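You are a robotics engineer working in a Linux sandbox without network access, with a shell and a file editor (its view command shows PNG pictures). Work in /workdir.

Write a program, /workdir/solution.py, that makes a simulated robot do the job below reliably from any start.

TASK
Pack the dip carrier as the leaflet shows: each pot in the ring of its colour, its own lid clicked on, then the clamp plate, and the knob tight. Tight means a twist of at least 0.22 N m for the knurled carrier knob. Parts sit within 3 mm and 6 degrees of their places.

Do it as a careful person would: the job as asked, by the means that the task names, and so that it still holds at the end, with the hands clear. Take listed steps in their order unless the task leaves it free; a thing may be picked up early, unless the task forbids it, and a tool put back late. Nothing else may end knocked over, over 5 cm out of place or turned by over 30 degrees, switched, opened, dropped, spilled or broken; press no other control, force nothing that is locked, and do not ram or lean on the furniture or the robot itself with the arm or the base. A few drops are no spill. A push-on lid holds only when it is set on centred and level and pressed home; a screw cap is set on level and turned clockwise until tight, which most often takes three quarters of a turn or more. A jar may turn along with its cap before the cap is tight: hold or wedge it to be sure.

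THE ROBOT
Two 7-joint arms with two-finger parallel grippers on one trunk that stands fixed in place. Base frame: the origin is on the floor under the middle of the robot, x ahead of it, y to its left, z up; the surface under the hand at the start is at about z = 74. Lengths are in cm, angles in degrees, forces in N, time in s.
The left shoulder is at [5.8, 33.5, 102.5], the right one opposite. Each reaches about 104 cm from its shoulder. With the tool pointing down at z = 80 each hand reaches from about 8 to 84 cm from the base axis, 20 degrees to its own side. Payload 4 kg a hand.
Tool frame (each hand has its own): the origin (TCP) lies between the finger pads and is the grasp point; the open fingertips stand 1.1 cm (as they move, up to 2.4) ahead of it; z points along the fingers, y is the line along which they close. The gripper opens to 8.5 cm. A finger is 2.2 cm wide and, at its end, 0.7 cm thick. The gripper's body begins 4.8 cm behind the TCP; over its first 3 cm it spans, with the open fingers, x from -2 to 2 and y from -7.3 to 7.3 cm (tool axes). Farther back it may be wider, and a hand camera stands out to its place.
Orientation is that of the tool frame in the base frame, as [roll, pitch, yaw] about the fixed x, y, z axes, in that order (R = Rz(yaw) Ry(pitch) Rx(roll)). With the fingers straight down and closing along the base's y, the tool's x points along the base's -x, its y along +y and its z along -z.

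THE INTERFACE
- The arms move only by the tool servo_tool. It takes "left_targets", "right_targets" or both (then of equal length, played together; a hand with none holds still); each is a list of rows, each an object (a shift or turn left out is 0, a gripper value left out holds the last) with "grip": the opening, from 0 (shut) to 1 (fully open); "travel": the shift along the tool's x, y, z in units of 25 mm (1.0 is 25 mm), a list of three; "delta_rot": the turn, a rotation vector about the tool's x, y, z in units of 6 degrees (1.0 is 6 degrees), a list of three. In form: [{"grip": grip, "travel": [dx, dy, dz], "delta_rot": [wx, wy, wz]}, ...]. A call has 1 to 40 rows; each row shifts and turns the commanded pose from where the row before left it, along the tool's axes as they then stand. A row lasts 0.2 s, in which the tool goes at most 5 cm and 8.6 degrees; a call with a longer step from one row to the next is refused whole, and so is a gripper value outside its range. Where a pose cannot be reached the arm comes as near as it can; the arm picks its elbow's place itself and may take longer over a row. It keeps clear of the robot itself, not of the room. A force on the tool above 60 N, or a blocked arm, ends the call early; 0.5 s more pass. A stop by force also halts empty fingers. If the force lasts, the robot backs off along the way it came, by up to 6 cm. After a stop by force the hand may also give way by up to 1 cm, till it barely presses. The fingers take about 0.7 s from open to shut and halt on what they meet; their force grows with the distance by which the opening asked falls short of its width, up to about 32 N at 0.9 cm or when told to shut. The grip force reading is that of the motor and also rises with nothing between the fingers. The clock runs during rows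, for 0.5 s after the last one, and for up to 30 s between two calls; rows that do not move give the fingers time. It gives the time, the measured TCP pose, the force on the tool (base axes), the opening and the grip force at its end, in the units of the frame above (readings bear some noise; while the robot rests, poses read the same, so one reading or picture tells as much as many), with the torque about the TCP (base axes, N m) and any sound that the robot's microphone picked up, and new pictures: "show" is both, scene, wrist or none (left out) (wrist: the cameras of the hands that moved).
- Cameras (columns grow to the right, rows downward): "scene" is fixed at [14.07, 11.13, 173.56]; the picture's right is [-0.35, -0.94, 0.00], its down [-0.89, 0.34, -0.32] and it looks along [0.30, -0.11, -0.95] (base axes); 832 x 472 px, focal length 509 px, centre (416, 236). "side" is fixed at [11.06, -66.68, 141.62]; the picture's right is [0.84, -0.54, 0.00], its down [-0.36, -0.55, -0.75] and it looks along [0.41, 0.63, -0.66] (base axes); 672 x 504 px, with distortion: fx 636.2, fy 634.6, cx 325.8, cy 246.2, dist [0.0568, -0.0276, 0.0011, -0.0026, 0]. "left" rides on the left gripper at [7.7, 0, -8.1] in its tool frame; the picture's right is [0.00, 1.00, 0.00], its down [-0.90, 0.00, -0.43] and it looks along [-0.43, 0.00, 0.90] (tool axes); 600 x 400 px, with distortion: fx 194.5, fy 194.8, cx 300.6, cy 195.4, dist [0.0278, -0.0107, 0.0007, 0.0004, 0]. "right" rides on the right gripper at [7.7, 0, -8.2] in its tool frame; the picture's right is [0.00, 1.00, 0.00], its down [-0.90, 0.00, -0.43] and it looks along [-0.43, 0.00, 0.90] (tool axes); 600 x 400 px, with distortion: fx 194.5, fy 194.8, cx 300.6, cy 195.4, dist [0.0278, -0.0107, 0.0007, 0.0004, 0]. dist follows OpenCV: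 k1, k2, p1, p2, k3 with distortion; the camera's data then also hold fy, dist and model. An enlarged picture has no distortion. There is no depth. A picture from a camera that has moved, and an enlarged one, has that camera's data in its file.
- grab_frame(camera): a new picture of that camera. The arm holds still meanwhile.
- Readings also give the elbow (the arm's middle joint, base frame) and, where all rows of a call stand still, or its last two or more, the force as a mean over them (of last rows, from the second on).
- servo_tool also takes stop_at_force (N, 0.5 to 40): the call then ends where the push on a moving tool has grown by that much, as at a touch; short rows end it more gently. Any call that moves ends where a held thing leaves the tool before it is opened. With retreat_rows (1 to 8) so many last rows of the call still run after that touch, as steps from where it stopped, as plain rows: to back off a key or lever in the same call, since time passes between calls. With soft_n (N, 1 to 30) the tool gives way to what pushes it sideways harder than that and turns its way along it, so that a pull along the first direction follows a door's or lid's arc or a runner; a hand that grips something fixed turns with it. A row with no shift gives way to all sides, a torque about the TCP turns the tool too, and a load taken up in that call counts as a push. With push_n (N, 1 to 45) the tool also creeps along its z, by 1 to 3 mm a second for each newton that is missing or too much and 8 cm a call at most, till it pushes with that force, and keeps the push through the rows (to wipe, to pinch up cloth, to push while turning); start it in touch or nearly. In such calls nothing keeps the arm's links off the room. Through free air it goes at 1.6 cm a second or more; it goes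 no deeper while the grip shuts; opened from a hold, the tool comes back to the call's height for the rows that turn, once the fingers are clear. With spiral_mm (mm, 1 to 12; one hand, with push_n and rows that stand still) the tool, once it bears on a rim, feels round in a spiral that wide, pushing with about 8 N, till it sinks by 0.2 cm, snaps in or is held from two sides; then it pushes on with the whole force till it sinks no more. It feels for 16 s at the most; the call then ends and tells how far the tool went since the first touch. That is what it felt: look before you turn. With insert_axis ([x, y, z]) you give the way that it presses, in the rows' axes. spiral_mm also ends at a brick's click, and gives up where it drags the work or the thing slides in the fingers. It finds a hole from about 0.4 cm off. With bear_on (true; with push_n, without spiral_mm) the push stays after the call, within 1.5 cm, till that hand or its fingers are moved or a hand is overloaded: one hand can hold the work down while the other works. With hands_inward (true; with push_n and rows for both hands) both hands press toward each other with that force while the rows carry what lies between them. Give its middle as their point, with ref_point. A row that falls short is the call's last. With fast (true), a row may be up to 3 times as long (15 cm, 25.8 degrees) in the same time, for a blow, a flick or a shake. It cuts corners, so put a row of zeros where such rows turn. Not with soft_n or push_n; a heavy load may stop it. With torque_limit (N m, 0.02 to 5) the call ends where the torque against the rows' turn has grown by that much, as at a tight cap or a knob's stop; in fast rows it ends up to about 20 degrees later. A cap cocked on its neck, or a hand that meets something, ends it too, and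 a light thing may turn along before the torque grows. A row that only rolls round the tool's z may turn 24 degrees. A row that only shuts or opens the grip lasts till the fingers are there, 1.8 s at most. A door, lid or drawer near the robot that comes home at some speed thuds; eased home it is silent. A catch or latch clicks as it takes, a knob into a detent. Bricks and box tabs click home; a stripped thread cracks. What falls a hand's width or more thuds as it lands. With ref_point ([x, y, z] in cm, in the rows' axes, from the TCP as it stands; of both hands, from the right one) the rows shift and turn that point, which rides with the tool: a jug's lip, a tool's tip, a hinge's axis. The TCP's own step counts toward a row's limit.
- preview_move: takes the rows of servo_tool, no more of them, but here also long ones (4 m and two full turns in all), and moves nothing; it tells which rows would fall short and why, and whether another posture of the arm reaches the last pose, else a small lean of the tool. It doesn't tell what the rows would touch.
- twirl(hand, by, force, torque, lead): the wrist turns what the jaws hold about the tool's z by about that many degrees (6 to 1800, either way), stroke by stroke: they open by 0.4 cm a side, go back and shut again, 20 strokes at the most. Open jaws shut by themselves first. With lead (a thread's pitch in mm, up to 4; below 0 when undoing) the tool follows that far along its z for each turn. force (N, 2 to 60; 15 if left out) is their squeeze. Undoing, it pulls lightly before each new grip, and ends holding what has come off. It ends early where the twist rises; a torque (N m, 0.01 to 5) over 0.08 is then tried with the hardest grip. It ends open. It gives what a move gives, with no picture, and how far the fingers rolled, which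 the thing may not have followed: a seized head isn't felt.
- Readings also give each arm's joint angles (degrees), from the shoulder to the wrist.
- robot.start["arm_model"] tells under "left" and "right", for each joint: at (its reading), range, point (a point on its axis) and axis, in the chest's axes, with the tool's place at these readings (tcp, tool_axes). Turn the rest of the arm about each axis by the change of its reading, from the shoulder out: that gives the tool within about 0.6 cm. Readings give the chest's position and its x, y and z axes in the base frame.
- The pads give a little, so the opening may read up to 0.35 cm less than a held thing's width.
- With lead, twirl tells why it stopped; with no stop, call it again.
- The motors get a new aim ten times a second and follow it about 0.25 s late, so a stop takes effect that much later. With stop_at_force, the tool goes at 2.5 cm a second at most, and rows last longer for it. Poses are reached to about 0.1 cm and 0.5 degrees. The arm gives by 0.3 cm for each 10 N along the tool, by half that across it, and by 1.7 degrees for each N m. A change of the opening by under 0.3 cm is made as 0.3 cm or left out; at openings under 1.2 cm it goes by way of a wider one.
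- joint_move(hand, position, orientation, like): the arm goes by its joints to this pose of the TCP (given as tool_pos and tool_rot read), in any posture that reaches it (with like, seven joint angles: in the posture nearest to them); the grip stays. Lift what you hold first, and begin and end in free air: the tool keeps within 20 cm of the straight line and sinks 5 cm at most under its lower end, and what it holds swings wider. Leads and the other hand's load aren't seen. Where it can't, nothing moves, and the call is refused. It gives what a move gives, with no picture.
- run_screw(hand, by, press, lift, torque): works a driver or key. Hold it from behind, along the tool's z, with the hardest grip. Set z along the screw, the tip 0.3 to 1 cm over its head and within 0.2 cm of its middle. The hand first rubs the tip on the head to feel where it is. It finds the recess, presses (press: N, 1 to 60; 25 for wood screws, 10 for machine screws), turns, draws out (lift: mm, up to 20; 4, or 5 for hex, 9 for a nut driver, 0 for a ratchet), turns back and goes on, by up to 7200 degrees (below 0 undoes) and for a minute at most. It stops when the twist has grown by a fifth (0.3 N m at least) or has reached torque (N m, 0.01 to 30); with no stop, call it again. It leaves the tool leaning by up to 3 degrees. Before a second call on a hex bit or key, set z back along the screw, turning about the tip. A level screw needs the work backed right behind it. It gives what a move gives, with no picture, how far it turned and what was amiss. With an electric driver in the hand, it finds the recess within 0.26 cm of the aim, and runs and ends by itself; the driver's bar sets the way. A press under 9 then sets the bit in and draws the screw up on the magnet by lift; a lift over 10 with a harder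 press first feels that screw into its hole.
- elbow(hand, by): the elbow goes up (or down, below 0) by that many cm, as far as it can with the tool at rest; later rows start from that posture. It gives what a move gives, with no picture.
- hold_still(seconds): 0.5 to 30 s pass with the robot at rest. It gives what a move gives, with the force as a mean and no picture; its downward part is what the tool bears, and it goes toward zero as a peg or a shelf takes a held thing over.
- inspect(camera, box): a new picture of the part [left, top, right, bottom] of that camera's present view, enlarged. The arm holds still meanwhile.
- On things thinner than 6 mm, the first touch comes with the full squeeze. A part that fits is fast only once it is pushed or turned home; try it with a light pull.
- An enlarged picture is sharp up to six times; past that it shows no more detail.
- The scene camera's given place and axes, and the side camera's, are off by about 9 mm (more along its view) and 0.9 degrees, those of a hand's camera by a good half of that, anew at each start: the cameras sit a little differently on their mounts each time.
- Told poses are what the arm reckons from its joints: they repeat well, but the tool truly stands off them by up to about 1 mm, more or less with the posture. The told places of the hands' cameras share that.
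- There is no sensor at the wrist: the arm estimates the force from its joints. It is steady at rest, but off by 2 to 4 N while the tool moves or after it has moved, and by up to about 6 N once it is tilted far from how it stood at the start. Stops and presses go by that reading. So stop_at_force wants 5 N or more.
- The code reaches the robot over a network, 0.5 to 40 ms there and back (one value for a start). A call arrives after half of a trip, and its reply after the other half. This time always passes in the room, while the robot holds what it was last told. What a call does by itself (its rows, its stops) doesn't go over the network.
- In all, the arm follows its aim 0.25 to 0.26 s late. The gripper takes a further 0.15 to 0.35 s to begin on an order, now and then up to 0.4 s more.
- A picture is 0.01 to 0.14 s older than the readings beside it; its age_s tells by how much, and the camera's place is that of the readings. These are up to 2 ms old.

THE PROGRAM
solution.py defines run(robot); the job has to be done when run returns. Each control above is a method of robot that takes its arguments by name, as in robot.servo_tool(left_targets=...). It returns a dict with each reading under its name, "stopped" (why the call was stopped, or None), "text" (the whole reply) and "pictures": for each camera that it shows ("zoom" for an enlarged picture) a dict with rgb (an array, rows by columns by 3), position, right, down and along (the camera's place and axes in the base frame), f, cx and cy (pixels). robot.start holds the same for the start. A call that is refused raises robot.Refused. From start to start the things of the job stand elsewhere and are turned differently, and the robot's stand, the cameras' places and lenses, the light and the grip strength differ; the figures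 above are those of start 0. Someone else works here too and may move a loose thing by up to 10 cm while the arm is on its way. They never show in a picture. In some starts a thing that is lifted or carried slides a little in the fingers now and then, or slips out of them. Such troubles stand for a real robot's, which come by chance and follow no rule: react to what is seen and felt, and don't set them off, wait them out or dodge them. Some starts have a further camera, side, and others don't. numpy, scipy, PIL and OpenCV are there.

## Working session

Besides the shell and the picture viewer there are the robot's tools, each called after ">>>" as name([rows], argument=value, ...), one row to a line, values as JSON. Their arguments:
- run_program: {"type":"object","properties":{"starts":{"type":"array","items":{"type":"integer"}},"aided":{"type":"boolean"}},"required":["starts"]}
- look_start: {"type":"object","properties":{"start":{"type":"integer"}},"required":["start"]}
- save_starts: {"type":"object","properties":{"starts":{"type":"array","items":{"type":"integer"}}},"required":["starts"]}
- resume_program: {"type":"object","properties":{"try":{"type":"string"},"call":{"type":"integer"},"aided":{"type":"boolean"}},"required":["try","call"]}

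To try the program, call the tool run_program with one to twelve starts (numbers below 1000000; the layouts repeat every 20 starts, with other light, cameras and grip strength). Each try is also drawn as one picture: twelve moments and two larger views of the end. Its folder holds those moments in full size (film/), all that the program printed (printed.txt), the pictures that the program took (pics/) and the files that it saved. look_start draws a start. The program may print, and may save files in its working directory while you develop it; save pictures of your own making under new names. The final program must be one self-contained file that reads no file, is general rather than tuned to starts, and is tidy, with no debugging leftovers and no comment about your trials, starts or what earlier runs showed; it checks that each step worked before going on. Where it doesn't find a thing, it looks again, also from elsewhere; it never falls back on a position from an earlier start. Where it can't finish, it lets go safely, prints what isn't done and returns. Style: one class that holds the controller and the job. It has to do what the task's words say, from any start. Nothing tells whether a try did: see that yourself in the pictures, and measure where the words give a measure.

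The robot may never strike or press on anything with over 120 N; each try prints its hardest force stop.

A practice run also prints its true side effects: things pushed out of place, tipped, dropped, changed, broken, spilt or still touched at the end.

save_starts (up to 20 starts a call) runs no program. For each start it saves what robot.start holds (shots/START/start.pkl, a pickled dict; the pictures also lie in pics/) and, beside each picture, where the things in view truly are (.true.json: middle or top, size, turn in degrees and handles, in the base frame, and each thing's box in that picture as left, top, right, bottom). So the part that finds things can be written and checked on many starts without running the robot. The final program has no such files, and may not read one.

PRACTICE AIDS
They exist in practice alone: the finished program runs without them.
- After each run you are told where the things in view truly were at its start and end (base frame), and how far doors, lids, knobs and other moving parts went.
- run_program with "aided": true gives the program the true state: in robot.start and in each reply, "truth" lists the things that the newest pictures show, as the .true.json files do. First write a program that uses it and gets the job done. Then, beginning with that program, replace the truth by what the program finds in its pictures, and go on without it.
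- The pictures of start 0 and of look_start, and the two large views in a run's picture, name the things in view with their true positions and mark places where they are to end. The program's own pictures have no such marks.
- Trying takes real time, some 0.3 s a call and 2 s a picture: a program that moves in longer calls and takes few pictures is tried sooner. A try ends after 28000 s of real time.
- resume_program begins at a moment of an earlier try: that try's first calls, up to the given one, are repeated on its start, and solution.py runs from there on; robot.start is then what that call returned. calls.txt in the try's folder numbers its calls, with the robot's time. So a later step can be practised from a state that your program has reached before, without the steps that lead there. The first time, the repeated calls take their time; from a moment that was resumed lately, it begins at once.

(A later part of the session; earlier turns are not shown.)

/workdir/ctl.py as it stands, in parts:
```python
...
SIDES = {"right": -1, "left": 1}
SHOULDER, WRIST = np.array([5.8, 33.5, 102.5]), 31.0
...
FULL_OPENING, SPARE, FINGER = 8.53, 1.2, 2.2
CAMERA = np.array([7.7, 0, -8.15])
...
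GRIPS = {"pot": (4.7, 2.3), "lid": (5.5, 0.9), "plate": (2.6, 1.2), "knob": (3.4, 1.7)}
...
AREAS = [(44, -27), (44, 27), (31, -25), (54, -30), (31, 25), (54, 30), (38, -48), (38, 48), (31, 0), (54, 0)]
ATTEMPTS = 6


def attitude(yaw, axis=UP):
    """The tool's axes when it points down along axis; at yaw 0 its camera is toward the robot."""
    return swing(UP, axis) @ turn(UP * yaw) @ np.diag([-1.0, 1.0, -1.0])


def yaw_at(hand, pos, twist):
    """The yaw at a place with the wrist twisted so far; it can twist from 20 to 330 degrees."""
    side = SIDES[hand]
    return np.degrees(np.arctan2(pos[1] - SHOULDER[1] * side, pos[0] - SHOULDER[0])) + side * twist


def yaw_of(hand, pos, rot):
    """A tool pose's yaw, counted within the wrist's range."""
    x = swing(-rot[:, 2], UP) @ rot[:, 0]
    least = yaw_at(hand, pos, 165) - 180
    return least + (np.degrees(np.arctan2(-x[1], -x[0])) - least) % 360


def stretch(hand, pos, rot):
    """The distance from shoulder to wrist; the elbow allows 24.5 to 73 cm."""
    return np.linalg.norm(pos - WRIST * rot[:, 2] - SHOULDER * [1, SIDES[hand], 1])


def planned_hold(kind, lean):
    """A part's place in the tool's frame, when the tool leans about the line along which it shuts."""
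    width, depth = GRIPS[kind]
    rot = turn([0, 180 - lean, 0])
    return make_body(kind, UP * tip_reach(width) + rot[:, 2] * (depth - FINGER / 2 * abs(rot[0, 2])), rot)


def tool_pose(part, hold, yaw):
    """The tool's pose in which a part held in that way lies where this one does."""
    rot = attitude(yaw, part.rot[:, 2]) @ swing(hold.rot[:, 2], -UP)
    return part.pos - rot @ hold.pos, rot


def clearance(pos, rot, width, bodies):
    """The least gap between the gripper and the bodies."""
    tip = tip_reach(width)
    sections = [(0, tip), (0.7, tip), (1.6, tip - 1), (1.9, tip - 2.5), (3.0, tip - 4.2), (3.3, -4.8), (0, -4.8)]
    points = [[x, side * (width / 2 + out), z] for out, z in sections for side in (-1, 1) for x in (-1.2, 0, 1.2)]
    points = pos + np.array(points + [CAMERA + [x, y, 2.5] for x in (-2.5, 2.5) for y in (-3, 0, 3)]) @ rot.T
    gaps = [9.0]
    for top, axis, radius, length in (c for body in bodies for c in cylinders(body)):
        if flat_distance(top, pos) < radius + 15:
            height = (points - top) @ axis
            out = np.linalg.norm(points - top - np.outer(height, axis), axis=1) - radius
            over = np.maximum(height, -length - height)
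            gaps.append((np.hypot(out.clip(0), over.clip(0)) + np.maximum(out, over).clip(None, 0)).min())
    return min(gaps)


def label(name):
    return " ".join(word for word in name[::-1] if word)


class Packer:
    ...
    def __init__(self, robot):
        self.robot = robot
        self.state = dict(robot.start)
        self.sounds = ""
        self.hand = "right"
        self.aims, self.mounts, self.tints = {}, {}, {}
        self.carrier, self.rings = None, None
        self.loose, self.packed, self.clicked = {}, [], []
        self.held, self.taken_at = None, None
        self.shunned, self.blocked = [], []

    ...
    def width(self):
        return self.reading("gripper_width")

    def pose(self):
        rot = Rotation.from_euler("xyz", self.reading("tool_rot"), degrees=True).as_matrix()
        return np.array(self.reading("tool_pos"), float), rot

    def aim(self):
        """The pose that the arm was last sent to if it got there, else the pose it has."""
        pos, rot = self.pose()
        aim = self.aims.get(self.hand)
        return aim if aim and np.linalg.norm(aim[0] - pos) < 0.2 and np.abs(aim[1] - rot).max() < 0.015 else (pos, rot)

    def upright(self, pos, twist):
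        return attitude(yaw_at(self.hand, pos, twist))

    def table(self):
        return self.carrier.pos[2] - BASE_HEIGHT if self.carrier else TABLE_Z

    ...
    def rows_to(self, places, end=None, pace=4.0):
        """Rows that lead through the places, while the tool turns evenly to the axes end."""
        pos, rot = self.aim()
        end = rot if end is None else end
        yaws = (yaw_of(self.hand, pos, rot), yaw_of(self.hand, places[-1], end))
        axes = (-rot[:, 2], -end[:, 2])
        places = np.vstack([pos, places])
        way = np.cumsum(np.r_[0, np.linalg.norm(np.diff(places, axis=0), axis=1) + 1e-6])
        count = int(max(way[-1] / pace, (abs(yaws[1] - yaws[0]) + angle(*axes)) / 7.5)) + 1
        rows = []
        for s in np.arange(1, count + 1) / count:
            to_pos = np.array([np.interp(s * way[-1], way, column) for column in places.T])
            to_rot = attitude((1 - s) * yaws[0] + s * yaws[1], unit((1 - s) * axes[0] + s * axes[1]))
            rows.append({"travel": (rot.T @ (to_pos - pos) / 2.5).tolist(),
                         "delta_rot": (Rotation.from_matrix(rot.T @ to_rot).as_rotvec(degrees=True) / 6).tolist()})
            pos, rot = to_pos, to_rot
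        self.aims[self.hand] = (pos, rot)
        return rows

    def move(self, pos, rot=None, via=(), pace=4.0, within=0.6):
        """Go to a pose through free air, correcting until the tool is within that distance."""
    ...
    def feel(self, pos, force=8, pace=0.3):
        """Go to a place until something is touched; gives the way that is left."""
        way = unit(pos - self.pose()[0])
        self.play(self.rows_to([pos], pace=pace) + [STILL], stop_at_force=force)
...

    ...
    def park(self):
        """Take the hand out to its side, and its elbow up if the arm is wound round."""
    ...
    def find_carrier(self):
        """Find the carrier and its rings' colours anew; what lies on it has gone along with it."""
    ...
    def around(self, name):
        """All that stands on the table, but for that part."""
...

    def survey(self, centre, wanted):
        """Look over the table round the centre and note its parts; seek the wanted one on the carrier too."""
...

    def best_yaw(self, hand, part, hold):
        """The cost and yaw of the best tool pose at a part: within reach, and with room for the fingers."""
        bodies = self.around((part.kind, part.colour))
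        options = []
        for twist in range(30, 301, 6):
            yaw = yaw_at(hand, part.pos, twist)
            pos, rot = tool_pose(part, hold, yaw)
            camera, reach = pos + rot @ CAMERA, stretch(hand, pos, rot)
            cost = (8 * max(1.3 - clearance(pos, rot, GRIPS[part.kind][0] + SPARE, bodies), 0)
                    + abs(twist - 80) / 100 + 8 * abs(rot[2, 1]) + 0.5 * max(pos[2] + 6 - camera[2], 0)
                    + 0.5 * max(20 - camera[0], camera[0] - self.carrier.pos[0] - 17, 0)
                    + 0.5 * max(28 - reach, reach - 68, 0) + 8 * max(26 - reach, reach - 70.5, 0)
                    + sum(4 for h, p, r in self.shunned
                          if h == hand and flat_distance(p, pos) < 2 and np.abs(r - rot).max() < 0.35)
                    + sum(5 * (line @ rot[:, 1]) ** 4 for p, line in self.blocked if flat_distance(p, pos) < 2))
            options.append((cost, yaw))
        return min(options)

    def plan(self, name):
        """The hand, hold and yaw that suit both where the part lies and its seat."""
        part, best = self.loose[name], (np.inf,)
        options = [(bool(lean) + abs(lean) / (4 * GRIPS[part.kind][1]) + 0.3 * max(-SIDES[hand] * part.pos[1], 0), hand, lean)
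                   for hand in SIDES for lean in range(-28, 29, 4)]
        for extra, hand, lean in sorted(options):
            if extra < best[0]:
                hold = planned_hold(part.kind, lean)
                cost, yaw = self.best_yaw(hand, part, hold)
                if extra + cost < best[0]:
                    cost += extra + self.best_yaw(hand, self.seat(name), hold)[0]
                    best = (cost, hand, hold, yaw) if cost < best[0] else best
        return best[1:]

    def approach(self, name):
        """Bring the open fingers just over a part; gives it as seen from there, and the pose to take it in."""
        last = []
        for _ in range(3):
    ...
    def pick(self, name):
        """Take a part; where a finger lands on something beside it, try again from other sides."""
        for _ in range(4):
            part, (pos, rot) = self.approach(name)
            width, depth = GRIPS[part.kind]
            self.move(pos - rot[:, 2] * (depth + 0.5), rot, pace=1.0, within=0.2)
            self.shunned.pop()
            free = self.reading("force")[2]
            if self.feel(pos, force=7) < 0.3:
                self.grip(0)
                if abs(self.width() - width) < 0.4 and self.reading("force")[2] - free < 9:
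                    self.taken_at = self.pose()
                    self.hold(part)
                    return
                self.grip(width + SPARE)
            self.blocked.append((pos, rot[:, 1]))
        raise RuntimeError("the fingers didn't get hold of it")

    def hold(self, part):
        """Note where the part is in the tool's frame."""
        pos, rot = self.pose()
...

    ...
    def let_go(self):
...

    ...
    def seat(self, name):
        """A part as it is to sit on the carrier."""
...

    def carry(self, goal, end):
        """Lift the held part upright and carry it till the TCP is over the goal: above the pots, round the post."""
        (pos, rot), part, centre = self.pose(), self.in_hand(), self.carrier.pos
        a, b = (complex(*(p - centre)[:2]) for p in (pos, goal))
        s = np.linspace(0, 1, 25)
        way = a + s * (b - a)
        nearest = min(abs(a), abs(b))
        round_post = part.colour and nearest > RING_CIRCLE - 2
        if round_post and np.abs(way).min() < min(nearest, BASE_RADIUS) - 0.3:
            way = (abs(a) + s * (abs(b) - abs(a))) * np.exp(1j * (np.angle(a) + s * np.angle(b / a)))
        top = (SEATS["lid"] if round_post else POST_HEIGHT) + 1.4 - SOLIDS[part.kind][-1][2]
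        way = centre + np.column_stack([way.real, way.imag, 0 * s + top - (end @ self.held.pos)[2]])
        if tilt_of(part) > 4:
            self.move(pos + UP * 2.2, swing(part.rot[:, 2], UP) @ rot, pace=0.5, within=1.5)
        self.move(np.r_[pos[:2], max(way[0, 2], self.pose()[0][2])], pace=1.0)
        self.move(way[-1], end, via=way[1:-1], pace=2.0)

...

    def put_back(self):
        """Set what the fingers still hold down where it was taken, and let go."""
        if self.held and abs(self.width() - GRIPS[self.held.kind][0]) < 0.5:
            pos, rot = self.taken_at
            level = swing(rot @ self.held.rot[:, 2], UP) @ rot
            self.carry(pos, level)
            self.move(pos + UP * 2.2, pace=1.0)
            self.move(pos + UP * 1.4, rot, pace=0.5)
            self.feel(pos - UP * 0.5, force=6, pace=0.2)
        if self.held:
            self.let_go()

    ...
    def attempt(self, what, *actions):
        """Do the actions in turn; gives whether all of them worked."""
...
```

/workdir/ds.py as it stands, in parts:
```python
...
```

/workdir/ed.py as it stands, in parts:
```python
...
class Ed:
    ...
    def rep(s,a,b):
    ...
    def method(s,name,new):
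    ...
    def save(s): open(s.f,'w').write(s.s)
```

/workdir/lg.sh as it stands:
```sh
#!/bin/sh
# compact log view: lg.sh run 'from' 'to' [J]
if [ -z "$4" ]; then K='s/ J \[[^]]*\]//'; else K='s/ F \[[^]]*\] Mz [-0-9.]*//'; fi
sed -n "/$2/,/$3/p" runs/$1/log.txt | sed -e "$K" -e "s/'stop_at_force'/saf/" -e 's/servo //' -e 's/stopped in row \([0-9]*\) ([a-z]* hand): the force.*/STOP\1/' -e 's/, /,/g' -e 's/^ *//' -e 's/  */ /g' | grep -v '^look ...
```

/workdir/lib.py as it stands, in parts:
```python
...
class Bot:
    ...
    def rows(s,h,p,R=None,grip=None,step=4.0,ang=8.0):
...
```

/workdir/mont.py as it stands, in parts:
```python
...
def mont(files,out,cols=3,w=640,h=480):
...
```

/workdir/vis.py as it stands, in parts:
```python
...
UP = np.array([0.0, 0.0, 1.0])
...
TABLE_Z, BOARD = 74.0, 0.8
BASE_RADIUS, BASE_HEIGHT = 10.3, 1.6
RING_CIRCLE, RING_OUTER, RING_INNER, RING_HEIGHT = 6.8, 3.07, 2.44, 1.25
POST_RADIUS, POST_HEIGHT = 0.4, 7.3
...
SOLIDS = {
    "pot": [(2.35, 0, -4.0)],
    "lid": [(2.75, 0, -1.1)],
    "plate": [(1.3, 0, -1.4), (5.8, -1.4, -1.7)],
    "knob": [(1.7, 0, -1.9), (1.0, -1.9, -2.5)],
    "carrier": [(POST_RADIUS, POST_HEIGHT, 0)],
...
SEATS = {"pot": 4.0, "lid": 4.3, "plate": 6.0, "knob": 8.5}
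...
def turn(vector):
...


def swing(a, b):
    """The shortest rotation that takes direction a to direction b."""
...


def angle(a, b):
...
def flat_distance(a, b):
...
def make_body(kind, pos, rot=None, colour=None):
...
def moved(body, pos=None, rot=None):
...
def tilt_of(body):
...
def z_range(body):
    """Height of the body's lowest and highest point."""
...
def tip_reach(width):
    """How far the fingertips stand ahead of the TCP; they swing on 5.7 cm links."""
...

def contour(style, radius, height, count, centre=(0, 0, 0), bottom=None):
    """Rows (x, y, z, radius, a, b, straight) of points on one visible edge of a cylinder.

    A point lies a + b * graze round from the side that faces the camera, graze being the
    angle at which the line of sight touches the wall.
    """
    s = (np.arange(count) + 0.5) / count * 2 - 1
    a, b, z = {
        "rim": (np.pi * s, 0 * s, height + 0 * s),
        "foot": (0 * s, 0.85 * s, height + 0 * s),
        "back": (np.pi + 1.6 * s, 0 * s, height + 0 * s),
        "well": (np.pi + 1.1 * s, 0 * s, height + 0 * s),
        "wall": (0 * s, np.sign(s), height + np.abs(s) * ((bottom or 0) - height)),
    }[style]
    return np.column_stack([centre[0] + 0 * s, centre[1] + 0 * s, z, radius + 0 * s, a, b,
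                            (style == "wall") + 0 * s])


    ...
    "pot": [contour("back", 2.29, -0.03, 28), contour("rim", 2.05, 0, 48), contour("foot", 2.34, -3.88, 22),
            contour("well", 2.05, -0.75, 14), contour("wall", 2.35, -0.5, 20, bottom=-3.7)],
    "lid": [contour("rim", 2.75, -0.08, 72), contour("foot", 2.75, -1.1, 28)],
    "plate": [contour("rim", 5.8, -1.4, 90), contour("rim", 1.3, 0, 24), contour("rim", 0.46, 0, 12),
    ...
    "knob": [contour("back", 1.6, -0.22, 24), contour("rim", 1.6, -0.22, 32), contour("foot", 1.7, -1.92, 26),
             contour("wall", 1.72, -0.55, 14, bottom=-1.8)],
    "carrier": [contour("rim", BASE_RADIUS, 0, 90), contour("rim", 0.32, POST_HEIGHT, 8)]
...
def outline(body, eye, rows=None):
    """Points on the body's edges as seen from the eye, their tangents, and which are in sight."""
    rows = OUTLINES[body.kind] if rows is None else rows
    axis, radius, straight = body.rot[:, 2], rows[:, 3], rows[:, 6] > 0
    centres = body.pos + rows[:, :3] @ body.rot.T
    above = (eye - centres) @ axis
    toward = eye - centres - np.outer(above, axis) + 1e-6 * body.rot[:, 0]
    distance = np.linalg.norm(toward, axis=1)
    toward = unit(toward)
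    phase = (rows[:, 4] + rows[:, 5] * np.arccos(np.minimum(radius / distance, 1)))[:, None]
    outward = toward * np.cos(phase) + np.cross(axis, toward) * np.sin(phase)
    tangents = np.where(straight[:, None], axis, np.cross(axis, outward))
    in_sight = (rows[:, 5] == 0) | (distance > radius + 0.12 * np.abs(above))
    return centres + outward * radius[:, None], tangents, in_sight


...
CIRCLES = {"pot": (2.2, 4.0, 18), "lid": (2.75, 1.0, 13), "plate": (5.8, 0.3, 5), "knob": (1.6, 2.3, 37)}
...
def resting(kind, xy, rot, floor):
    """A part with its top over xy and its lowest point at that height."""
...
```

```bash
cd /workdir; ls runs | head -12; for d in runs/001* runs/002*; do echo $d; ls $d/pics | head -20; done; cat e1.py | head -30
```

```text
002_start0
003_start0
004_start0
005_start0
006_start0
007_start1
007_start13
007_start14
007_start17
007_start7
007_start9
008_start0
runs/001*
runs/002_start0
000_left.json
000_left.png
000_right.json
000_right.png
000_scene.json
000_scene.png
000_side.json
000_side.png
001_zoom.json
001_zoom.png
002_zoom.json
002_zoom.png
003_zoom.json
003_zoom.png
004_zoom.json
004_zoom.png
005_zoom.json
005_zoom.png
006_zoom.json
006_zoom.png
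from ds import *
import vis as V
np.set_printoptions(precision=2,suppress=True)
out={}
for d in sorted(glob.glob('runs/007_*')):
    ps,T=load(d)
    for h in('right','left'):
        mk=lambda p,m=np.zeros(6):V.make_view(p,m,p['tool'],p['width'])
        t0=time.time()
        c=V.spot_carrier(mk([p for p in ps if p['hand']==h and p['tag']=='first'][0]),75.6)
        vs=[mk(p) for p in ps if p['hand']==h and p['tag']=='carrier']
        c0=V.make_body('carrier',[*c.pos[:2],75.6],V.turn(V.UP*np.degrees(np.arctan2(c.rot[1,0],c.rot[0,0]))))
        t1=time.time(); m,c1,e=V.calibrate(c0,vs)
        print(d[9:],h,'%.2f'%c.score,c.pos,m,c1.pos[:2]-T['slate dip carrier']['centre'][:2],'%.1f'%((np.degrees(np.arctan2(c1.rot[1,0],c1.rot[0,0]))-T['slate dip carrier']['yaw'])%72),'%.3f'%e,np.array([V.support(c1,[V.remount(v,m)]) for v in vs]),'%.3f'%vs[0].grain,'%.1f %.1f'%(t1-t0,time.time()-t1))
        out[d,h]=(m,c1)
pickle.dump(out,open('cal.pkl','wb'))ls: cannot access 'runs/001*/pics': No such file or directory
```

```bash
cd /workdir; python3 -c "
import cv2,glob
from mont import mont
f=sorted(glob.glob('runs/002_start0/pics/*zoom.png'))
print(f)
mont([cv2.imread(x) for x in f[:6]],'v/s.png',3,640,420)"
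```

```text
['runs/002_start0/pics/001_zoom.png', 'runs/002_start0/pics/002_zoom.png', 'runs/002_start0/pics/003_zoom.png', 'runs/002_start0/pics/004_zoom.png', 'runs/002_start0/pics/005_zoom.png', 'runs/002_start0/pics/006_zoom.png', 'runs/002_start0/pics/007_zoom.png', 'runs/002_start0/pics/009_zoom.png', 'runs/002_start0/pics/011_zoom.png', 'runs/002_start0/pics/015_zoom.png', 'runs/002_start0/pics/017_zoom.png', 'runs/002_start0/pics/019_zoom.png', 'runs/002_start0/pics/022_zoom.png']
```

View /workdir/v/s.png

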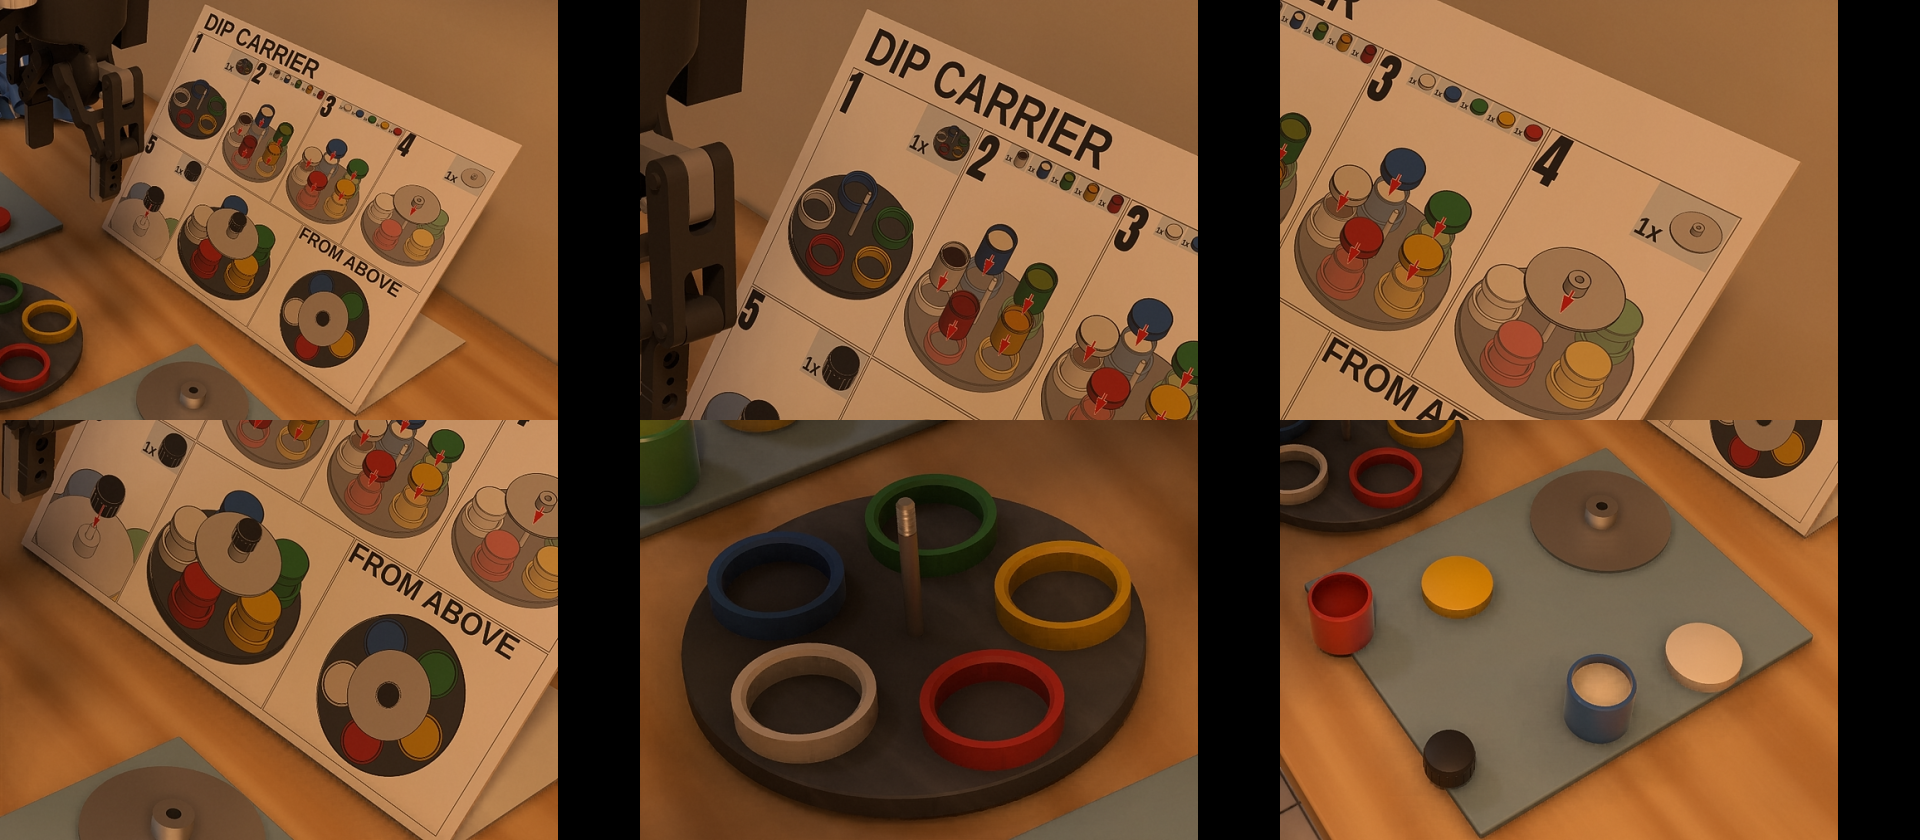

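```bash
cd /workdir; cp ctl.py ctl_v3.py; cp vis.py vis_v3.py; cat ed.py; cat > p4.py <<'EOF'
from ed import Ed
v = Ed('vis.py')
v.rep('''def contour(style, radius, height, count, centre=(0, 0, 0), bottom=None):
    """Rows (x, y, z, radius, a, b, straight) of points on one visible edge of a cylinder.

    A point lies a + b * graze round from the side that faces the camera, graze being the
    angle at which the line of sight touches the wall.
    """''', '''def contour(style, radius, height, count, centre=(0, 0, 0), bottom=None, face=1):
    """Rows (x, y, z, radius, a, b, face) of points on one visible edge of a cylinder.

    A point lies a + b * graze round from the side that faces the camera, graze being the angle
    at which the line of sight touches the wall. It is seen from above (face 1), from below (-1)
    or, on the straight wall, from both (0).
    """''')
v.rep('''    return np.column_stack([centre[0] + 0 * s, centre[1] + 0 * s, z, radius + 0 * s, a, b,
                            (style == "wall") + 0 * s])''',
'''    return np.column_stack(np.broadcast_arrays(centre[0], centre[1], z, radius, a, b, face * (style != "wall")))''')
v.rep('''        "rim": (np.pi * s, 0 * s, height + 0 * s),
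        "foot": (0 * s, 0.85 * s, height + 0 * s),
        "back": (np.pi + 1.6 * s, 0 * s, height + 0 * s),
        "well": (np.pi + 1.1 * s, 0 * s, height + 0 * s),
        "wall": (0 * s, np.sign(s),''', '''        "rim": (np.pi * s, 0, height),
        "foot": (0, 0.85 * s, height),
        "back": (np.pi + 1.6 * s, 0, height),
        "well": (np.pi + 1.1 * s, 0, height),
        "wall": (0, np.sign(s),''')
v.rep('''contour("wall", 2.35, -0.5, 20, bottom=-3.7)],''', '''contour("wall", 2.35, -0.5, 20, bottom=-3.7),
            contour("rim", 2.3, -3.97, 48, face=-1), contour("foot", 2.34, -0.08, 22, face=-1)],''')
v.rep('''contour("foot", 2.75, -1.1, 28)],''', '''contour("foot", 2.75, -1.1, 28),
            contour("rim", 2.75, -1.1, 56, face=-1), contour("rim", 2.4, -1.1, 44, face=-1),
            contour("foot", 2.75, -0.08, 28, face=-1)],''')
v.rep('''contour("wall", 1.72, -0.55, 14, bottom=-1.8)],''', '''contour("wall", 1.72, -0.55, 14, bottom=-1.8), contour("rim", 1.7, -1.9, 32, face=-1),
             contour("rim", 1.0, -2.5, 20, face=-1), contour("foot", 1.65, -0.22, 26, face=-1)],''')
v.rep('''    axis, radius, straight = body.rot[:, 2], rows[:, 3], rows[:, 6] > 0''', '''    axis, radius, face = body.rot[:, 2], rows[:, 3], rows[:, 6]''')
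v.rep('''np.where(straight[:, None], axis''', '''np.where(face[:, None] == 0, axis''')
v.rep('''    in_sight = (rows[:, 5] == 0) | (distance > radius + 0.12 * np.abs(above))''',
      '''    in_sight = (face * above >= 0) & ((rows[:, 5] == 0) | (distance > radius + 0.12 * np.abs(above)))''')
v.save()

c = Ed('ctl.py')
c.rep('''    width, depth = GRIPS[kind]
    rot = turn([0, 180 - lean, 0])
    return make_body(kind, UP * tip_reach(width) + rot[:, 2] * (depth - FINGER / 2 * abs(rot[0, 2])), rot)
''', '''    (width, depth), height = GRIPS[kind], -SOLIDS[kind][-1][2]
    rot, tip = turn([0, 180 - lean, 0]), UP * tip_reach(width)
    if 45 < lean < 135:
        return make_body(kind, tip - UP + rot[:, 2] * height / 2, rot)
    depth -= FINGER / 2 * abs(rot[0, 2])
    return make_body(kind, tip + rot[:, 2] * (depth if lean < 90 else height - depth), rot)
''')
c.rep('''    """A part's place in the tool's frame, when the tool leans about the line along which it shuts."""''',
'''    """A part's place in the tool's frame, its top leaning toward the camera; at 90 it is held from its side."""''')
c.rep('''    rot = attitude(yaw, part.rot[:, 2]) @ swing(hold.rot[:, 2], -UP)
''', '''    rot = swing(attitude(yaw) @ hold.rot[:, 2], part.rot[:, 2]) @ attitude(yaw)
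''')
c.rep('''    points = pos + np.array(points + [CAMERA + [x, y, 2.5] for x in (-2.5, 2.5) for y in (-3, 0, 3)]) @ rot.T
''', '''    points += [CAMERA + [x, y, 2.5] for x in (-2.5, 2.5) for y in (-3, 0, 3)]
    points += [[-x, y, -z] for x, z in [(2, 4.8), (4, 8), (4.5, 11), (5, 14)] for y in (-3, 0, 3)]
    points = pos + np.array(points) @ rot.T
''')
c.rep('''if flat_distance(top, pos) < radius + 15:''', '''if flat_distance(top, pos) < radius + 17:''')
c.method('carry', '''    def carry(self, goal, end):
        """Lift the held part and carry it till the TCP is over the goal: above the pots, round the post."""
        (pos, rot), centre = self.pose(), self.carrier.pos
        a, b = (complex(*(p - centre)[:2]) for p in (pos, goal))
        s = np.linspace(0, 1, 25)
        way = a + s * (b - a)
        inner, outer = np.minimum([abs(b), abs(a)], BASE_RADIUS)
        round_post = self.held.colour and min(inner, outer) > RING_CIRCLE - 2
        if round_post and np.abs(way).min() < min(inner, outer) - 0.3:
            way = np.r_[a, (outer + s * (inner - outer)) * np.exp(1j * (np.angle(a) + s * np.angle(b / a))), b]
        hang = min(z_range(moved(self.held, r @ self.held.pos, r @ self.held.rot))[0] for r in (rot, end))
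        height = (SEATS["lid"] if round_post else POST_HEIGHT) + 1.4 - hang
        way = centre + np.column_stack(np.broadcast_arrays(way.real, way.imag, height))
        self.move(np.r_[pos[:2], max(way[0, 2], pos[2])], pace=1.0)
        self.move(way[-1], end, via=way[1:-1], pace=2.0)
''')
c.save()
EOF
python3 p4.py; ./mk.sh; python3 -c "import sol"; cat mk.sh
```

```text
import re
class Ed:
    def __init__(s,f): s.f='/workdir/'+f; s.s=open(s.f).read()
    def rep(s,a,b):
        assert s.s.count(a)==1,(a,s.s.count(a)); s.s=s.s.replace(a,b)
    def method(s,name,new):
        m=re.search(r'    def %s\(self.*?(?=\n    def |\n    # ---|\n\ndef )'%name,s.s,re.S)
        s.s=s.s[:m.start()]+(new.strip('\n')+'\n' if new else '')+s.s[m.end()+(0 if new else 1):]
    def save(s): open(s.f,'w').write(s.s)
#!/bin/sh
cat vis.py ctl.py > sol.py
if [ "$1" = final ]; then cp sol.py solution.py; else cat sol.py dbg.py $1 > solution.py; fi
python3 -m py_compile solution.py
```

```bash
cd /workdir; cat > p5.py <<'EOF'
from ed import Ed
c = Ed('ctl.py')
c.rep('''ATTEMPTS = 6
''', '''# A part that leans by more than TOPPLED is first laid down anew, the tool leaning by TURN_LEAN.
TOPPLED, TURN_LEAN = 65, 62
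ATTEMPTS = 6
''')
c.rep('''        self.held, self.taken_at = None, None
''', '''        self.held, self.taken_at = None, []
''')
c.method('best_yaw', '''    def cost(self, hand, name, pos, rot):
        """How ill a tool pose suits: by the arm's reach, the room about it, and what was tried there in vain."""
        camera, wrist, reach = pos + rot @ CAMERA, pos - WRIST * rot[:, 2], stretch(hand, pos, rot)
        twist = SIDES[hand] * (yaw_of(hand, pos, rot) - yaw_at(hand, pos, 0))
        return (8 * max(1.3 - clearance(pos, rot, GRIPS[name[0]][0] + SPARE, self.around(name)), 0)
                + abs(twist - 80) / 100 + 0.5 * max(30 - twist, twist - 300, 0)
                + 8 * abs(rot[2, 1]) + 0.5 * max(pos[2] + 6 - camera[2], 0)
                + sum(0.5 * max(20 - x, x - self.carrier.pos[0] - 17, 0) for x in (camera[0], wrist[0]))
                + 0.5 * max(28 - reach, reach - 68, 0) + 8 * max(26 - reach, reach - 70.5, 0)
                + sum(4 for h, p, r in self.shunned
                      if h == hand and flat_distance(p, pos) < 2 and np.abs(r - rot).max() < 0.35)
                + sum(5 * (line @ rot[:, 1]) ** 4 for p, line in self.blocked if flat_distance(p, pos) < 2))

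    def best_yaw(self, hand, part, hold):
        """The cost and yaw of the best tool pose at a part."""
        yaws = [yaw_at(hand, part.pos, twist) for twist in range(30, 301, 6)]
        return min((self.cost(hand, (part.kind, part.colour), *tool_pose(part, hold, yaw)), yaw) for yaw in yaws)

    def best_turn(self, hand, name, hold):
        """The cost and tool pose for laying a toppled part down anew, where some part was taken away."""
        options = []
        for spot, _ in self.taken_at or [(self.loose[name].pos, None)]:
            room = min(flat_distance(spot, body.pos) - (BASE_RADIUS if body is self.carrier else CIRCLES[body.kind][0])
                       for body in self.around(name))
            for twist in range(75, 286, 15):
                rot = attitude(yaw_at(hand, spot, twist)) @ turn([0, TURN_LEAN, 0])
                pos = resting(name[0], spot, rot @ hold.rot, self.table() + BOARD).pos - rot @ hold.pos
                options.append((self.cost(hand, name, pos, rot) + 4 * max(4.5 - room, 0), pos, rot))
        return min(options, key=lambda option: option[0])
''')
c.method('plan', '''    def plan(self, name):
        """The hand, hold and yaw that suit both where the part lies and where it goes next."""
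        part, best = self.loose[name], (np.inf,)
        tilt = tilt_of(part)
        leans = range(-28, 29, 4) if tilt < TOPPLED else range(62, 91, 7) if tilt < 125 else [90 + TURN_LEAN]
        options = [(bool(lean) + abs(lean) / (4 * GRIPS[part.kind][1]) + 0.3 * max(-SIDES[hand] * part.pos[1], 0),
                    hand, lean) for hand in SIDES for lean in leans]
        for extra, hand, lean in sorted(options):
            if extra < best[0]:
                hold = planned_hold(part.kind, lean)
                cost, yaw = self.best_yaw(hand, part, hold)
                if extra + cost < best[0]:
                    then = (self.best_yaw(hand, self.seat(name), hold) if tilt < TOPPLED
                            else self.best_turn(hand, name, hold))
                    best = min(best, (extra + cost + then[0], hand, hold, yaw), key=lambda option: option[0])
        return best[1:]
''')
c.rep('''                    self.taken_at = self.pose()
''', '''                    self.taken_at.append(self.pose())
''')
c.method('put_back', '''    def turn_over(self, name):
        """Lay a part down with the tool leaning: from its side it comes upright, from its top on its side."""
        pos, rot = self.best_turn(self.hand, name, self.held)[1:]
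        self.shunned.append((self.hand, pos, rot))
        self.lay_down(pos, rot)

    def lay_down(self, pos, rot):
        self.carry(pos, rot)
        self.move(pos + UP * 1.2, pace=1.0)
        self.feel(pos - UP, force=6, pace=0.2)
        self.let_go()

    def put_back(self):
        """Set what the fingers still hold down where it was taken, and let go."""
        if self.held and abs(self.width() - GRIPS[self.held.kind][0]) < 0.5:
            self.lay_down(*self.taken_at[-1])
        elif self.held:
            self.let_go()
''')
c.save()
EOF
python3 p5.py
cat > sc.py <<'EOF'

def scatter(p, jobs):
    rnd = np.random.default_rng(int(abs(p.state['left_tool_pos'][0]) * 100))
    for name, mode in jobs:
        if name not in p.loose: continue
        try:
            plan0 = p.plan
            def forced(name):
                part = p.loose[name]; hand = 'left' if part.pos[1] > 0 else 'right'
                hold = planned_hold(part.kind, -28 if mode != 'drop' else 0)
                return hand, hold, p.best_yaw(hand, part, hold)[1]
            p.plan = forced
            p.pick(name)
            del p.plan
            if mode == 'side':
                p.turn_over(name)
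            elif mode == 'flip':
                pos, rot = p.best_turn(p.hand, name, p.held)[1:]
                p.carry(pos, rot)
                p.move(p.aim()[0] + UP * 1, p.aim()[1] @ turn([0, 18, 0]))
                p.let_go()
            else:
                others = [b for b in p.around(name) if b.kind in ('pot', 'carrier', 'lid') and b.pos[1] * SIDES[p.hand] > -8]
                b = others[rnd.integers(len(others))]
                a = rnd.uniform(0, 6.28); r = 7 if b.kind == 'carrier' else 2.8
                goal = b.pos + r * np.array([np.cos(a), np.sin(a), 0])
                p.carry(goal, p.upright(goal, 80))
                p.let_go()
            print(label(name), mode, p.loose[name].pos, '%.0f' % tilt_of(p.loose[name]))
            del p.loose[name]
        except RuntimeError as e:
            print(name, e); p.__dict__.pop('plan', None); p.aims.clear(); p.put_back()

def MAIN(p):
    while not p.attempt('ready', p.get_ready): pass
    scatter(p, [(('pot', 'white'), 'side'), (('pot', 'blue'), 'drop'), (('knob', None), 'side'), (('lid', 'red'), 'flip'), (('lid', 'white'), 'drop'),
                (('pot', 'yellow'), 'flip'), (('lid', 'green'), 'drop'), (('lid', 'yellow'), 'side'), (('pot', 'red'), 'drop')])
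    p.find_carrier()
    for c in AREAS[:2]: p.survey(c, ('plate', None))
    for h in SIDES: p.hand = h; p.park()
    pickle.dump({k: v for k, v in p.__dict__.items() if k not in ('robot', 'state')}, open('end.pkl', 'wb'))
EOF
./mk.sh sc.py
```

```text
(no output)
```

>>> run_program(starts=[0,5,10])

```text
start 0: the program ran to its end; ended at 118 s after 69 calls; force stops 0; side effects: dip white is still touched; picture: runs/020_start0/film.png
truly, at the start (base frame, cm): slate dip carrier middle [43.4, 0.9, 78.5], turned 1.0 degrees; red dip pot middle [33.2, -17.3, 76.8], turned 67.0 degrees; yellow dip pot middle [45.4, 21.1, 76.8], turned 92.0 degrees; green dip pot middle [38.3, 18.6, 76.8], turned 64.0 degrees; blue dip pot middle [44.6, -33.4, 76.8], turned -136.0 degrees; white dip pot middle [36.1, 29.8, 76.8], turned 92.0 degrees; clamp plate middle [56.6, -18.5, 75.6], turned 90.0 degrees; red dip lid middle [54.4, 21.5, 75.3], turned 92.0 degrees; yellow dip lid middle [42.5, -18.6, 75.3], turned -17.0 degrees; green dip lid middle [54.1, 30.5, 75.3], turned 92.0 degrees; blue dip lid middle [45.1, 30.1, 75.3], turned 92.0 degrees; white dip lid middle [54.0, -33.8, 75.3], turned 31.0 degrees; knurled carrier knob middle [33.6, -31.5, 76.0], turned 54.0 degrees; dip pot board middle [47.2, 28.2, 74.4], turned -88.0 degrees; dip lid board middle [47.8, -24.0, 74.4], turned -90.0 degrees; dip carrier leaflet middle [77.8, -6.9, 87.3], turned -85.0 degrees
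truly, at the end (base frame, cm): slate dip carrier middle [43.4, 0.9, 78.5], turned 1.0 degrees; red dip pot middle [33.2, -17.3, 76.8], turned 67.0 degrees; yellow dip pot middle [45.4, 21.1, 76.8], turned 92.0 degrees; green dip pot middle [38.3, 18.6, 76.8], turned 64.0 degrees; blue dip pot middle [44.6, -33.4, 76.8], turned -136.0 degrees; white dip pot middle [36.1, 29.7, 83.5], turned 92.0 degrees; clamp plate middle [56.6, -18.5, 75.6], turned 90.0 degrees; red dip lid middle [54.4, 21.5, 75.3], turned 92.0 degrees; yellow dip lid middle [42.5, -18.6, 75.3], turned -17.0 degrees; green dip lid middle [54.1, 30.5, 75.3], turned 92.0 degrees; blue dip lid middle [45.1, 30.1, 75.3], turned 92.0 degrees; white dip lid middle [54.0, -33.8, 75.3], turned 31.0 degrees; knurled carrier knob middle [33.6, -31.5, 76.0], turned 54.0 degrees; dip pot board middle [47.2, 28.2, 74.4], turned -88.0 degrees; dip lid board middle [47.8, -24.0, 74.4], turned -90.0 degrees
"solution.py", line 600, in play
    stopped = self.call("servo_tool", **targets, **options).get("stopped")
              ~~~~~~~~~^^^^^^^^^^^^^^^^^^^^^^^^^^^^^^^^^^^^
  File "solution.py", line 567, in call
    reply = getattr(self.robot, control)(**arguments)
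  File "solution.py", line 1178, in f
    r = getattr(s.r, name)(**k); DBG.calls += 1
           ~~~~~~~~~~~~^^
Refused: row 7 steps farther than a row can; nothing moved

twists pops 0 0 calls 68 pics 20 sim 117.6 real 149

start 5: the program ran to its end; ended at 167 s after 100 calls; force stops 0; side effects: dip blue is still touched; dip knob is still touched; picture: runs/020_start5/film.png
truly, at the start (base frame, cm): slate dip carrier middle [45.5, 1.0, 78.5], turned -89.0 degrees; red dip pot middle [28.8, -16.4, 76.8], turned -144.0 degrees; yellow dip pot middle [42.1, 18.5, 76.8], turned -90.0 degrees; green dip pot middle [32.1, 22.7, 76.8], turned 166.0 degrees; blue dip pot middle [37.9, -33.0, 76.8], turned 4.0 degrees; white dip pot middle [30.8, 32.0, 76.8], turned -106.0 degrees; clamp plate middle [51.9, -18.3, 75.6], turned 90.0 degrees; red dip lid middle [49.8, 20.0, 75.3], turned 91.0 degrees; yellow dip lid middle [38.4, -14.0, 75.3], turned 1.0 degrees; green dip lid middle [50.3, 32.0, 75.3], turned 28.0 degrees; blue dip lid middle [40.8, 28.0, 75.3], turned -168.0 degrees; white dip lid middle [52.9, -41.9, 74.5], turned 69.0 degrees; knurled carrier knob middle [53.1, -29.4, 76.0], turned 175.0 degrees; dip lid board middle [43.1, -23.8, 74.4], turned -90.0 degrees; dip pot board middle [42.6, 26.8, 74.4], turned -89.0 degrees; dip carrier leaflet middle [73.6, 1.0, 87.3], turned -84.0 degrees
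truly, at the end (base frame, cm): slate dip carrier middle [45.5, 1.0, 78.5], turned -89.0 degrees; red dip pot middle [28.8, -16.4, 76.8], turned -144.0 degrees; yellow dip pot middle [42.1, 18.5, 76.8], turned -90.0 degrees; green dip pot middle [32.1, 22.7, 76.8], turned 166.0 degrees; blue dip pot middle [17.9, -4.2, 75.3], turned -180.0 degrees; white dip pot middle [30.5, 29.3, 77.2], turned 160.0 degrees; clamp plate middle [51.9, -18.3, 75.6], turned 90.0 degrees; red dip lid middle [49.8, 20.0, 75.3], turned 91.0 degrees; yellow dip lid middle [38.9, -16.4, 75.3], turned 1.0 degrees; green dip lid middle [50.3, 32.0, 75.3], turned 28.0 degrees; blue dip lid middle [40.8, 28.0, 75.3], turned -168.0 degrees; white dip lid middle [52.9, -41.9, 74.5], turned 69.0 degrees; knurled carrier knob middle [53.3, -29.2, 85.7], turned 175.0 degrees; dip lid board middle [43.1, -23.8, 74.4], turned -90.0 degrees; dip pot board middle [42.6, 26.8, 74.4], turned -89.0 degrees; dip carrier leaflet middle [73.6, 1.0, 87.3], turned -84.0 degrees
white pot side [30.89 31.17 76.98] 90
blue pot drop [ 37.86 -11.23  85.3 ] 0
"solution.py", line 600, in play
    stopped = self.call("servo_tool", **targets, **options).get("stopped")
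              ~~~~~~~~~^^^^^^^^^^^^^^^^^^^^^^^^^^^^^^^^^^^^
  File "solution.py", line 567, in call
    reply = getattr(self.robot, control)(**arguments)
  File "solution.py", line 1178, in f
    r = getattr(s.r, name)(**k); DBG.calls += 1
           ~~~~~~~~~~~~^^
Refused: row 7 steps farther than a row can; nothing moved

twists pops 0 0 calls 99 pics 24 sim 166.8 real 214

start 10: the program ran to its end; ended at 115 s after 69 calls; force stops 0; side effects: dip white is still touched; picture: runs/020_start10/film.png
truly, at the start (base frame, cm): slate dip carrier middle [52.8, 1.0, 78.5], turned -90.0 degrees; red dip pot middle [39.0, -17.5, 76.8], turned -8.0 degrees; yellow dip pot middle [48.1, 17.0, 76.8], turned 87.0 degrees; green dip pot middle [41.8, 19.0, 76.8], turned 90.0 degrees; blue dip pot middle [35.4, -25.3, 76.0], turned -3.0 degrees; white dip pot middle [41.3, 30.6, 76.8], turned -108.0 degrees; clamp plate middle [61.6, -18.5, 75.6], turned 90.0 degrees; red dip lid middle [61.3, 16.3, 75.3], turned 178.0 degrees; yellow dip lid middle [50.0, -17.0, 75.3], turned 90.0 degrees; green dip lid middle [59.8, 28.0, 75.3], turned 90.0 degrees; blue dip lid middle [50.8, 28.0, 75.3], turned 90.0 degrees; white dip lid middle [51.5, -33.2, 75.3], turned 111.0 degrees; knurled carrier knob middle [43.3, -32.5, 76.0], turned 40.0 degrees; dip lid board middle [52.8, -24.0, 74.4], turned -90.0 degrees; dip pot board middle [52.8, 26.0, 74.4], turned -90.0 degrees; dip carrier leaflet middle [82.5, -10.3, 87.3], turned -97.0 degrees
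truly, at the end (base frame, cm): slate dip carrier middle [52.8, 1.0, 78.5], turned -90.0 degrees; red dip pot middle [39.0, -17.5, 76.8], turned -8.0 degrees; yellow dip pot middle [48.1, 17.0, 76.8], turned 87.0 degrees; green dip pot middle [41.8, 19.0, 76.8], turned 90.0 degrees; blue dip pot middle [35.4, -25.3, 76.0], turned -3.0 degrees; white dip pot middle [41.3, 30.6, 83.3], turned -108.0 degrees; clamp plate middle [61.6, -18.5, 75.6], turned 90.0 degrees; red dip lid middle [61.3, 16.3, 75.3], turned 178.0 degrees; yellow dip lid middle [50.0, -17.0, 75.3], turned 90.0 degrees; green dip lid middle [59.8, 28.0, 75.3], turned 90.0 degrees; blue dip lid middle [50.8, 28.0, 75.3], turned 90.0 degrees; white dip lid middle [51.5, -33.2, 75.3], turned 111.0 degrees; knurled carrier knob middle [43.3, -32.5, 76.0], turned 40.0 degrees; dip pot board middle [52.8, 26.0, 74.4], turned -90.0 degrees; dip lid board middle [52.8, -24.0, 74.4], turned -90.0 degrees
"solution.py", line 600, in play
    stopped = self.call("servo_tool", **targets, **options).get("stopped")
              ~~~~~~~~~^^^^^^^^^^^^^^^^^^^^^^^^^^^^^^^^^^^^
  File "solution.py", line 567, in call
    reply = getattr(self.robot, control)(**arguments)
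  File "solution.py", line 1178, in f
    r = getattr(s.r, name)(**k); DBG.calls += 1
           ~~~~~~~~~~~~^^
Refused: row 7 steps farther than a row can; nothing moved

twists pops 0 0 calls 68 pics 20 sim 115.2 real 147
```

```bash
cd /workdir; python3 - <<'EOF'
from ed import Ed
c = Ed('ctl.py')
c.rep("+ angle(*axes)) / 7.5", "+ 1.5 * angle(*axes)) / 7.5")
c.save()
EOF
./mk.sh sc.py; ./lg.sh 020_start5 "#6[0-9] " "#80 " J | head -40
```

```text
#61 l n4 t 104.3 [30.25,28.28,84.48] [-179.9,27.9,-99.5] w 5.93 J [64,26,30,135,21,37,46] [ 0.05 0.13 -0.08] 
#62 l n8 {saf: 10} t 106.4 [30.53,29.62,81.83] [-179.9,27.9,-99.5] w 5.93 J [61,30,30,137,22,29,46] [0.1 0.04 0.01] 
#63 l n1 t 107.1 [30.53,29.64,81.83] [-179.9,27.9,-99.5] w 5.93 J [61,30,30,137,22,29,46] [0.1 0.06 0.01] 
fit white pot [30.85 32.14 78.73] t0.4 s0.89 d [ 0. -0.01 0.01] pics [19,20]
fit white pot [30.85 32.13 78.72] t0.0 s0.88 d [ 0. -0.01 -0. ] pics [19,20]
#65 l n3 t 108.3 [30.55,29.87,81.25] [-179.9,27.9,-99.5] w 5.93 J [61,32,30,138,22,28,46] [ 0.07 0.03 -0.05] 
#66 l n11 {saf: 7} t 111.0 [30.77,31.21,78.77] [-179.9,27.9,-99.5] w 5.93 J [58,37,31,140,24,20,45] [ 0.08 0.07 -0.05] 
#67 l n1 g0.00 t 112.8 [30.77,31.21,78.78] [-179.9,27.9,-99.5] w 4.67 J [58,37,31,140,24,20,45] [ 0.08 0.07 -0.04] 
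> carry (after call 67)
#68 l n9 t 115.1 [30.88,31.32,85.36] [-179.9,27.9,-99.5] w 4.67 J [62,23,34,137,24,36,50] [0.11 0.11 0.02] 
#69 l n16 t 119.0 [31.04,31.22,85.39] [-179.6,-61.8,-110.5] w 4.67 J [-44,51,-14,112,-25,73,161] [ 0.18 -0.02 0.05] 
#70 l n9 t 121.3 [31.01,31.2,79.27] [-179.6,-61.8,-110.5] w 4.67 J [-48,60,-19,110,-20,64,159] [ 0.15 -0.04 0.01] 
#71 l n13 {saf: 6} t 123.9 [30.97,31.2,77.9] [-179.6,-62.1,-110.5] w 4.67 J [-50,64,-22,109,-17,62,156] [ 0.11 -0.04 0.84] STOP10
#72 l n1 g0.69 t 125.0 [30.97,31.2,77.9] [-179.7,-62.1,-110.5] w 5.87 J [-50,64,-22,109,-17,62,156] 
#73 l n9 t 127.3 [32.44,35.29,88.03] [-179.6,-61.9,-110.5] w 5.87 J [-53,51,-23,105,-18,79,152] [-0.05 -0.06 0.04] 
#74 l n11 t 130.0 [38.02,41.84,100.06] [-179.9,-0.1,-105.3] w 5.87 J [-36,8,-22,108,3,65,118] [ 0.02 -0.16 0.07] 
#75 r n6 t 131.7 [38.24,-33.61,89.61] [-179.6,0.9,103.5] w 8.51 J [-14,16,-16,121,8,44,96] [-0.01 0.01 0. ] 
#76 r n1 g0.69 t 132.8 [38.24,-33.62,89.62] [-179.6,0.9,103.5] w 5.93 J [-14,16,-16,121,8,44,96] [-0.01 -0. 0.01] 
fit blue pot [ 37.94 -32.93 78.72] t0.1 s0.78 d [-0.02 -0.06 -0.04] pics [21]
fit blue pot [ 37.93 -32.93 78.74] t0.0 s0.79 d [-0. 0. 0.01] pics [21]
#78 r n4 t 134.2 [37.95,-32.91,85.06] [-180.0,-0.1,103.5] w 5.93 J [-12,21,-16,126,10,34,94] [ 0.02 0.02 -0.01] 
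#79 r n8 {saf: 10} t 136.3 [37.95,-32.95,81.93] [-180.0,-0.1,103.5] w 5.93 J [-11,25,-14,128,12,28,91] [ 0.02 -0.02 -0.04] 
#80 r n1 t 137.0 [37.96,-32.95,81.93] [-180.0,-0.1,103.5] w 5.93 J [-11,25,-14,128,12,28,91] [ 0.03 -0.02 -0.04] 
```

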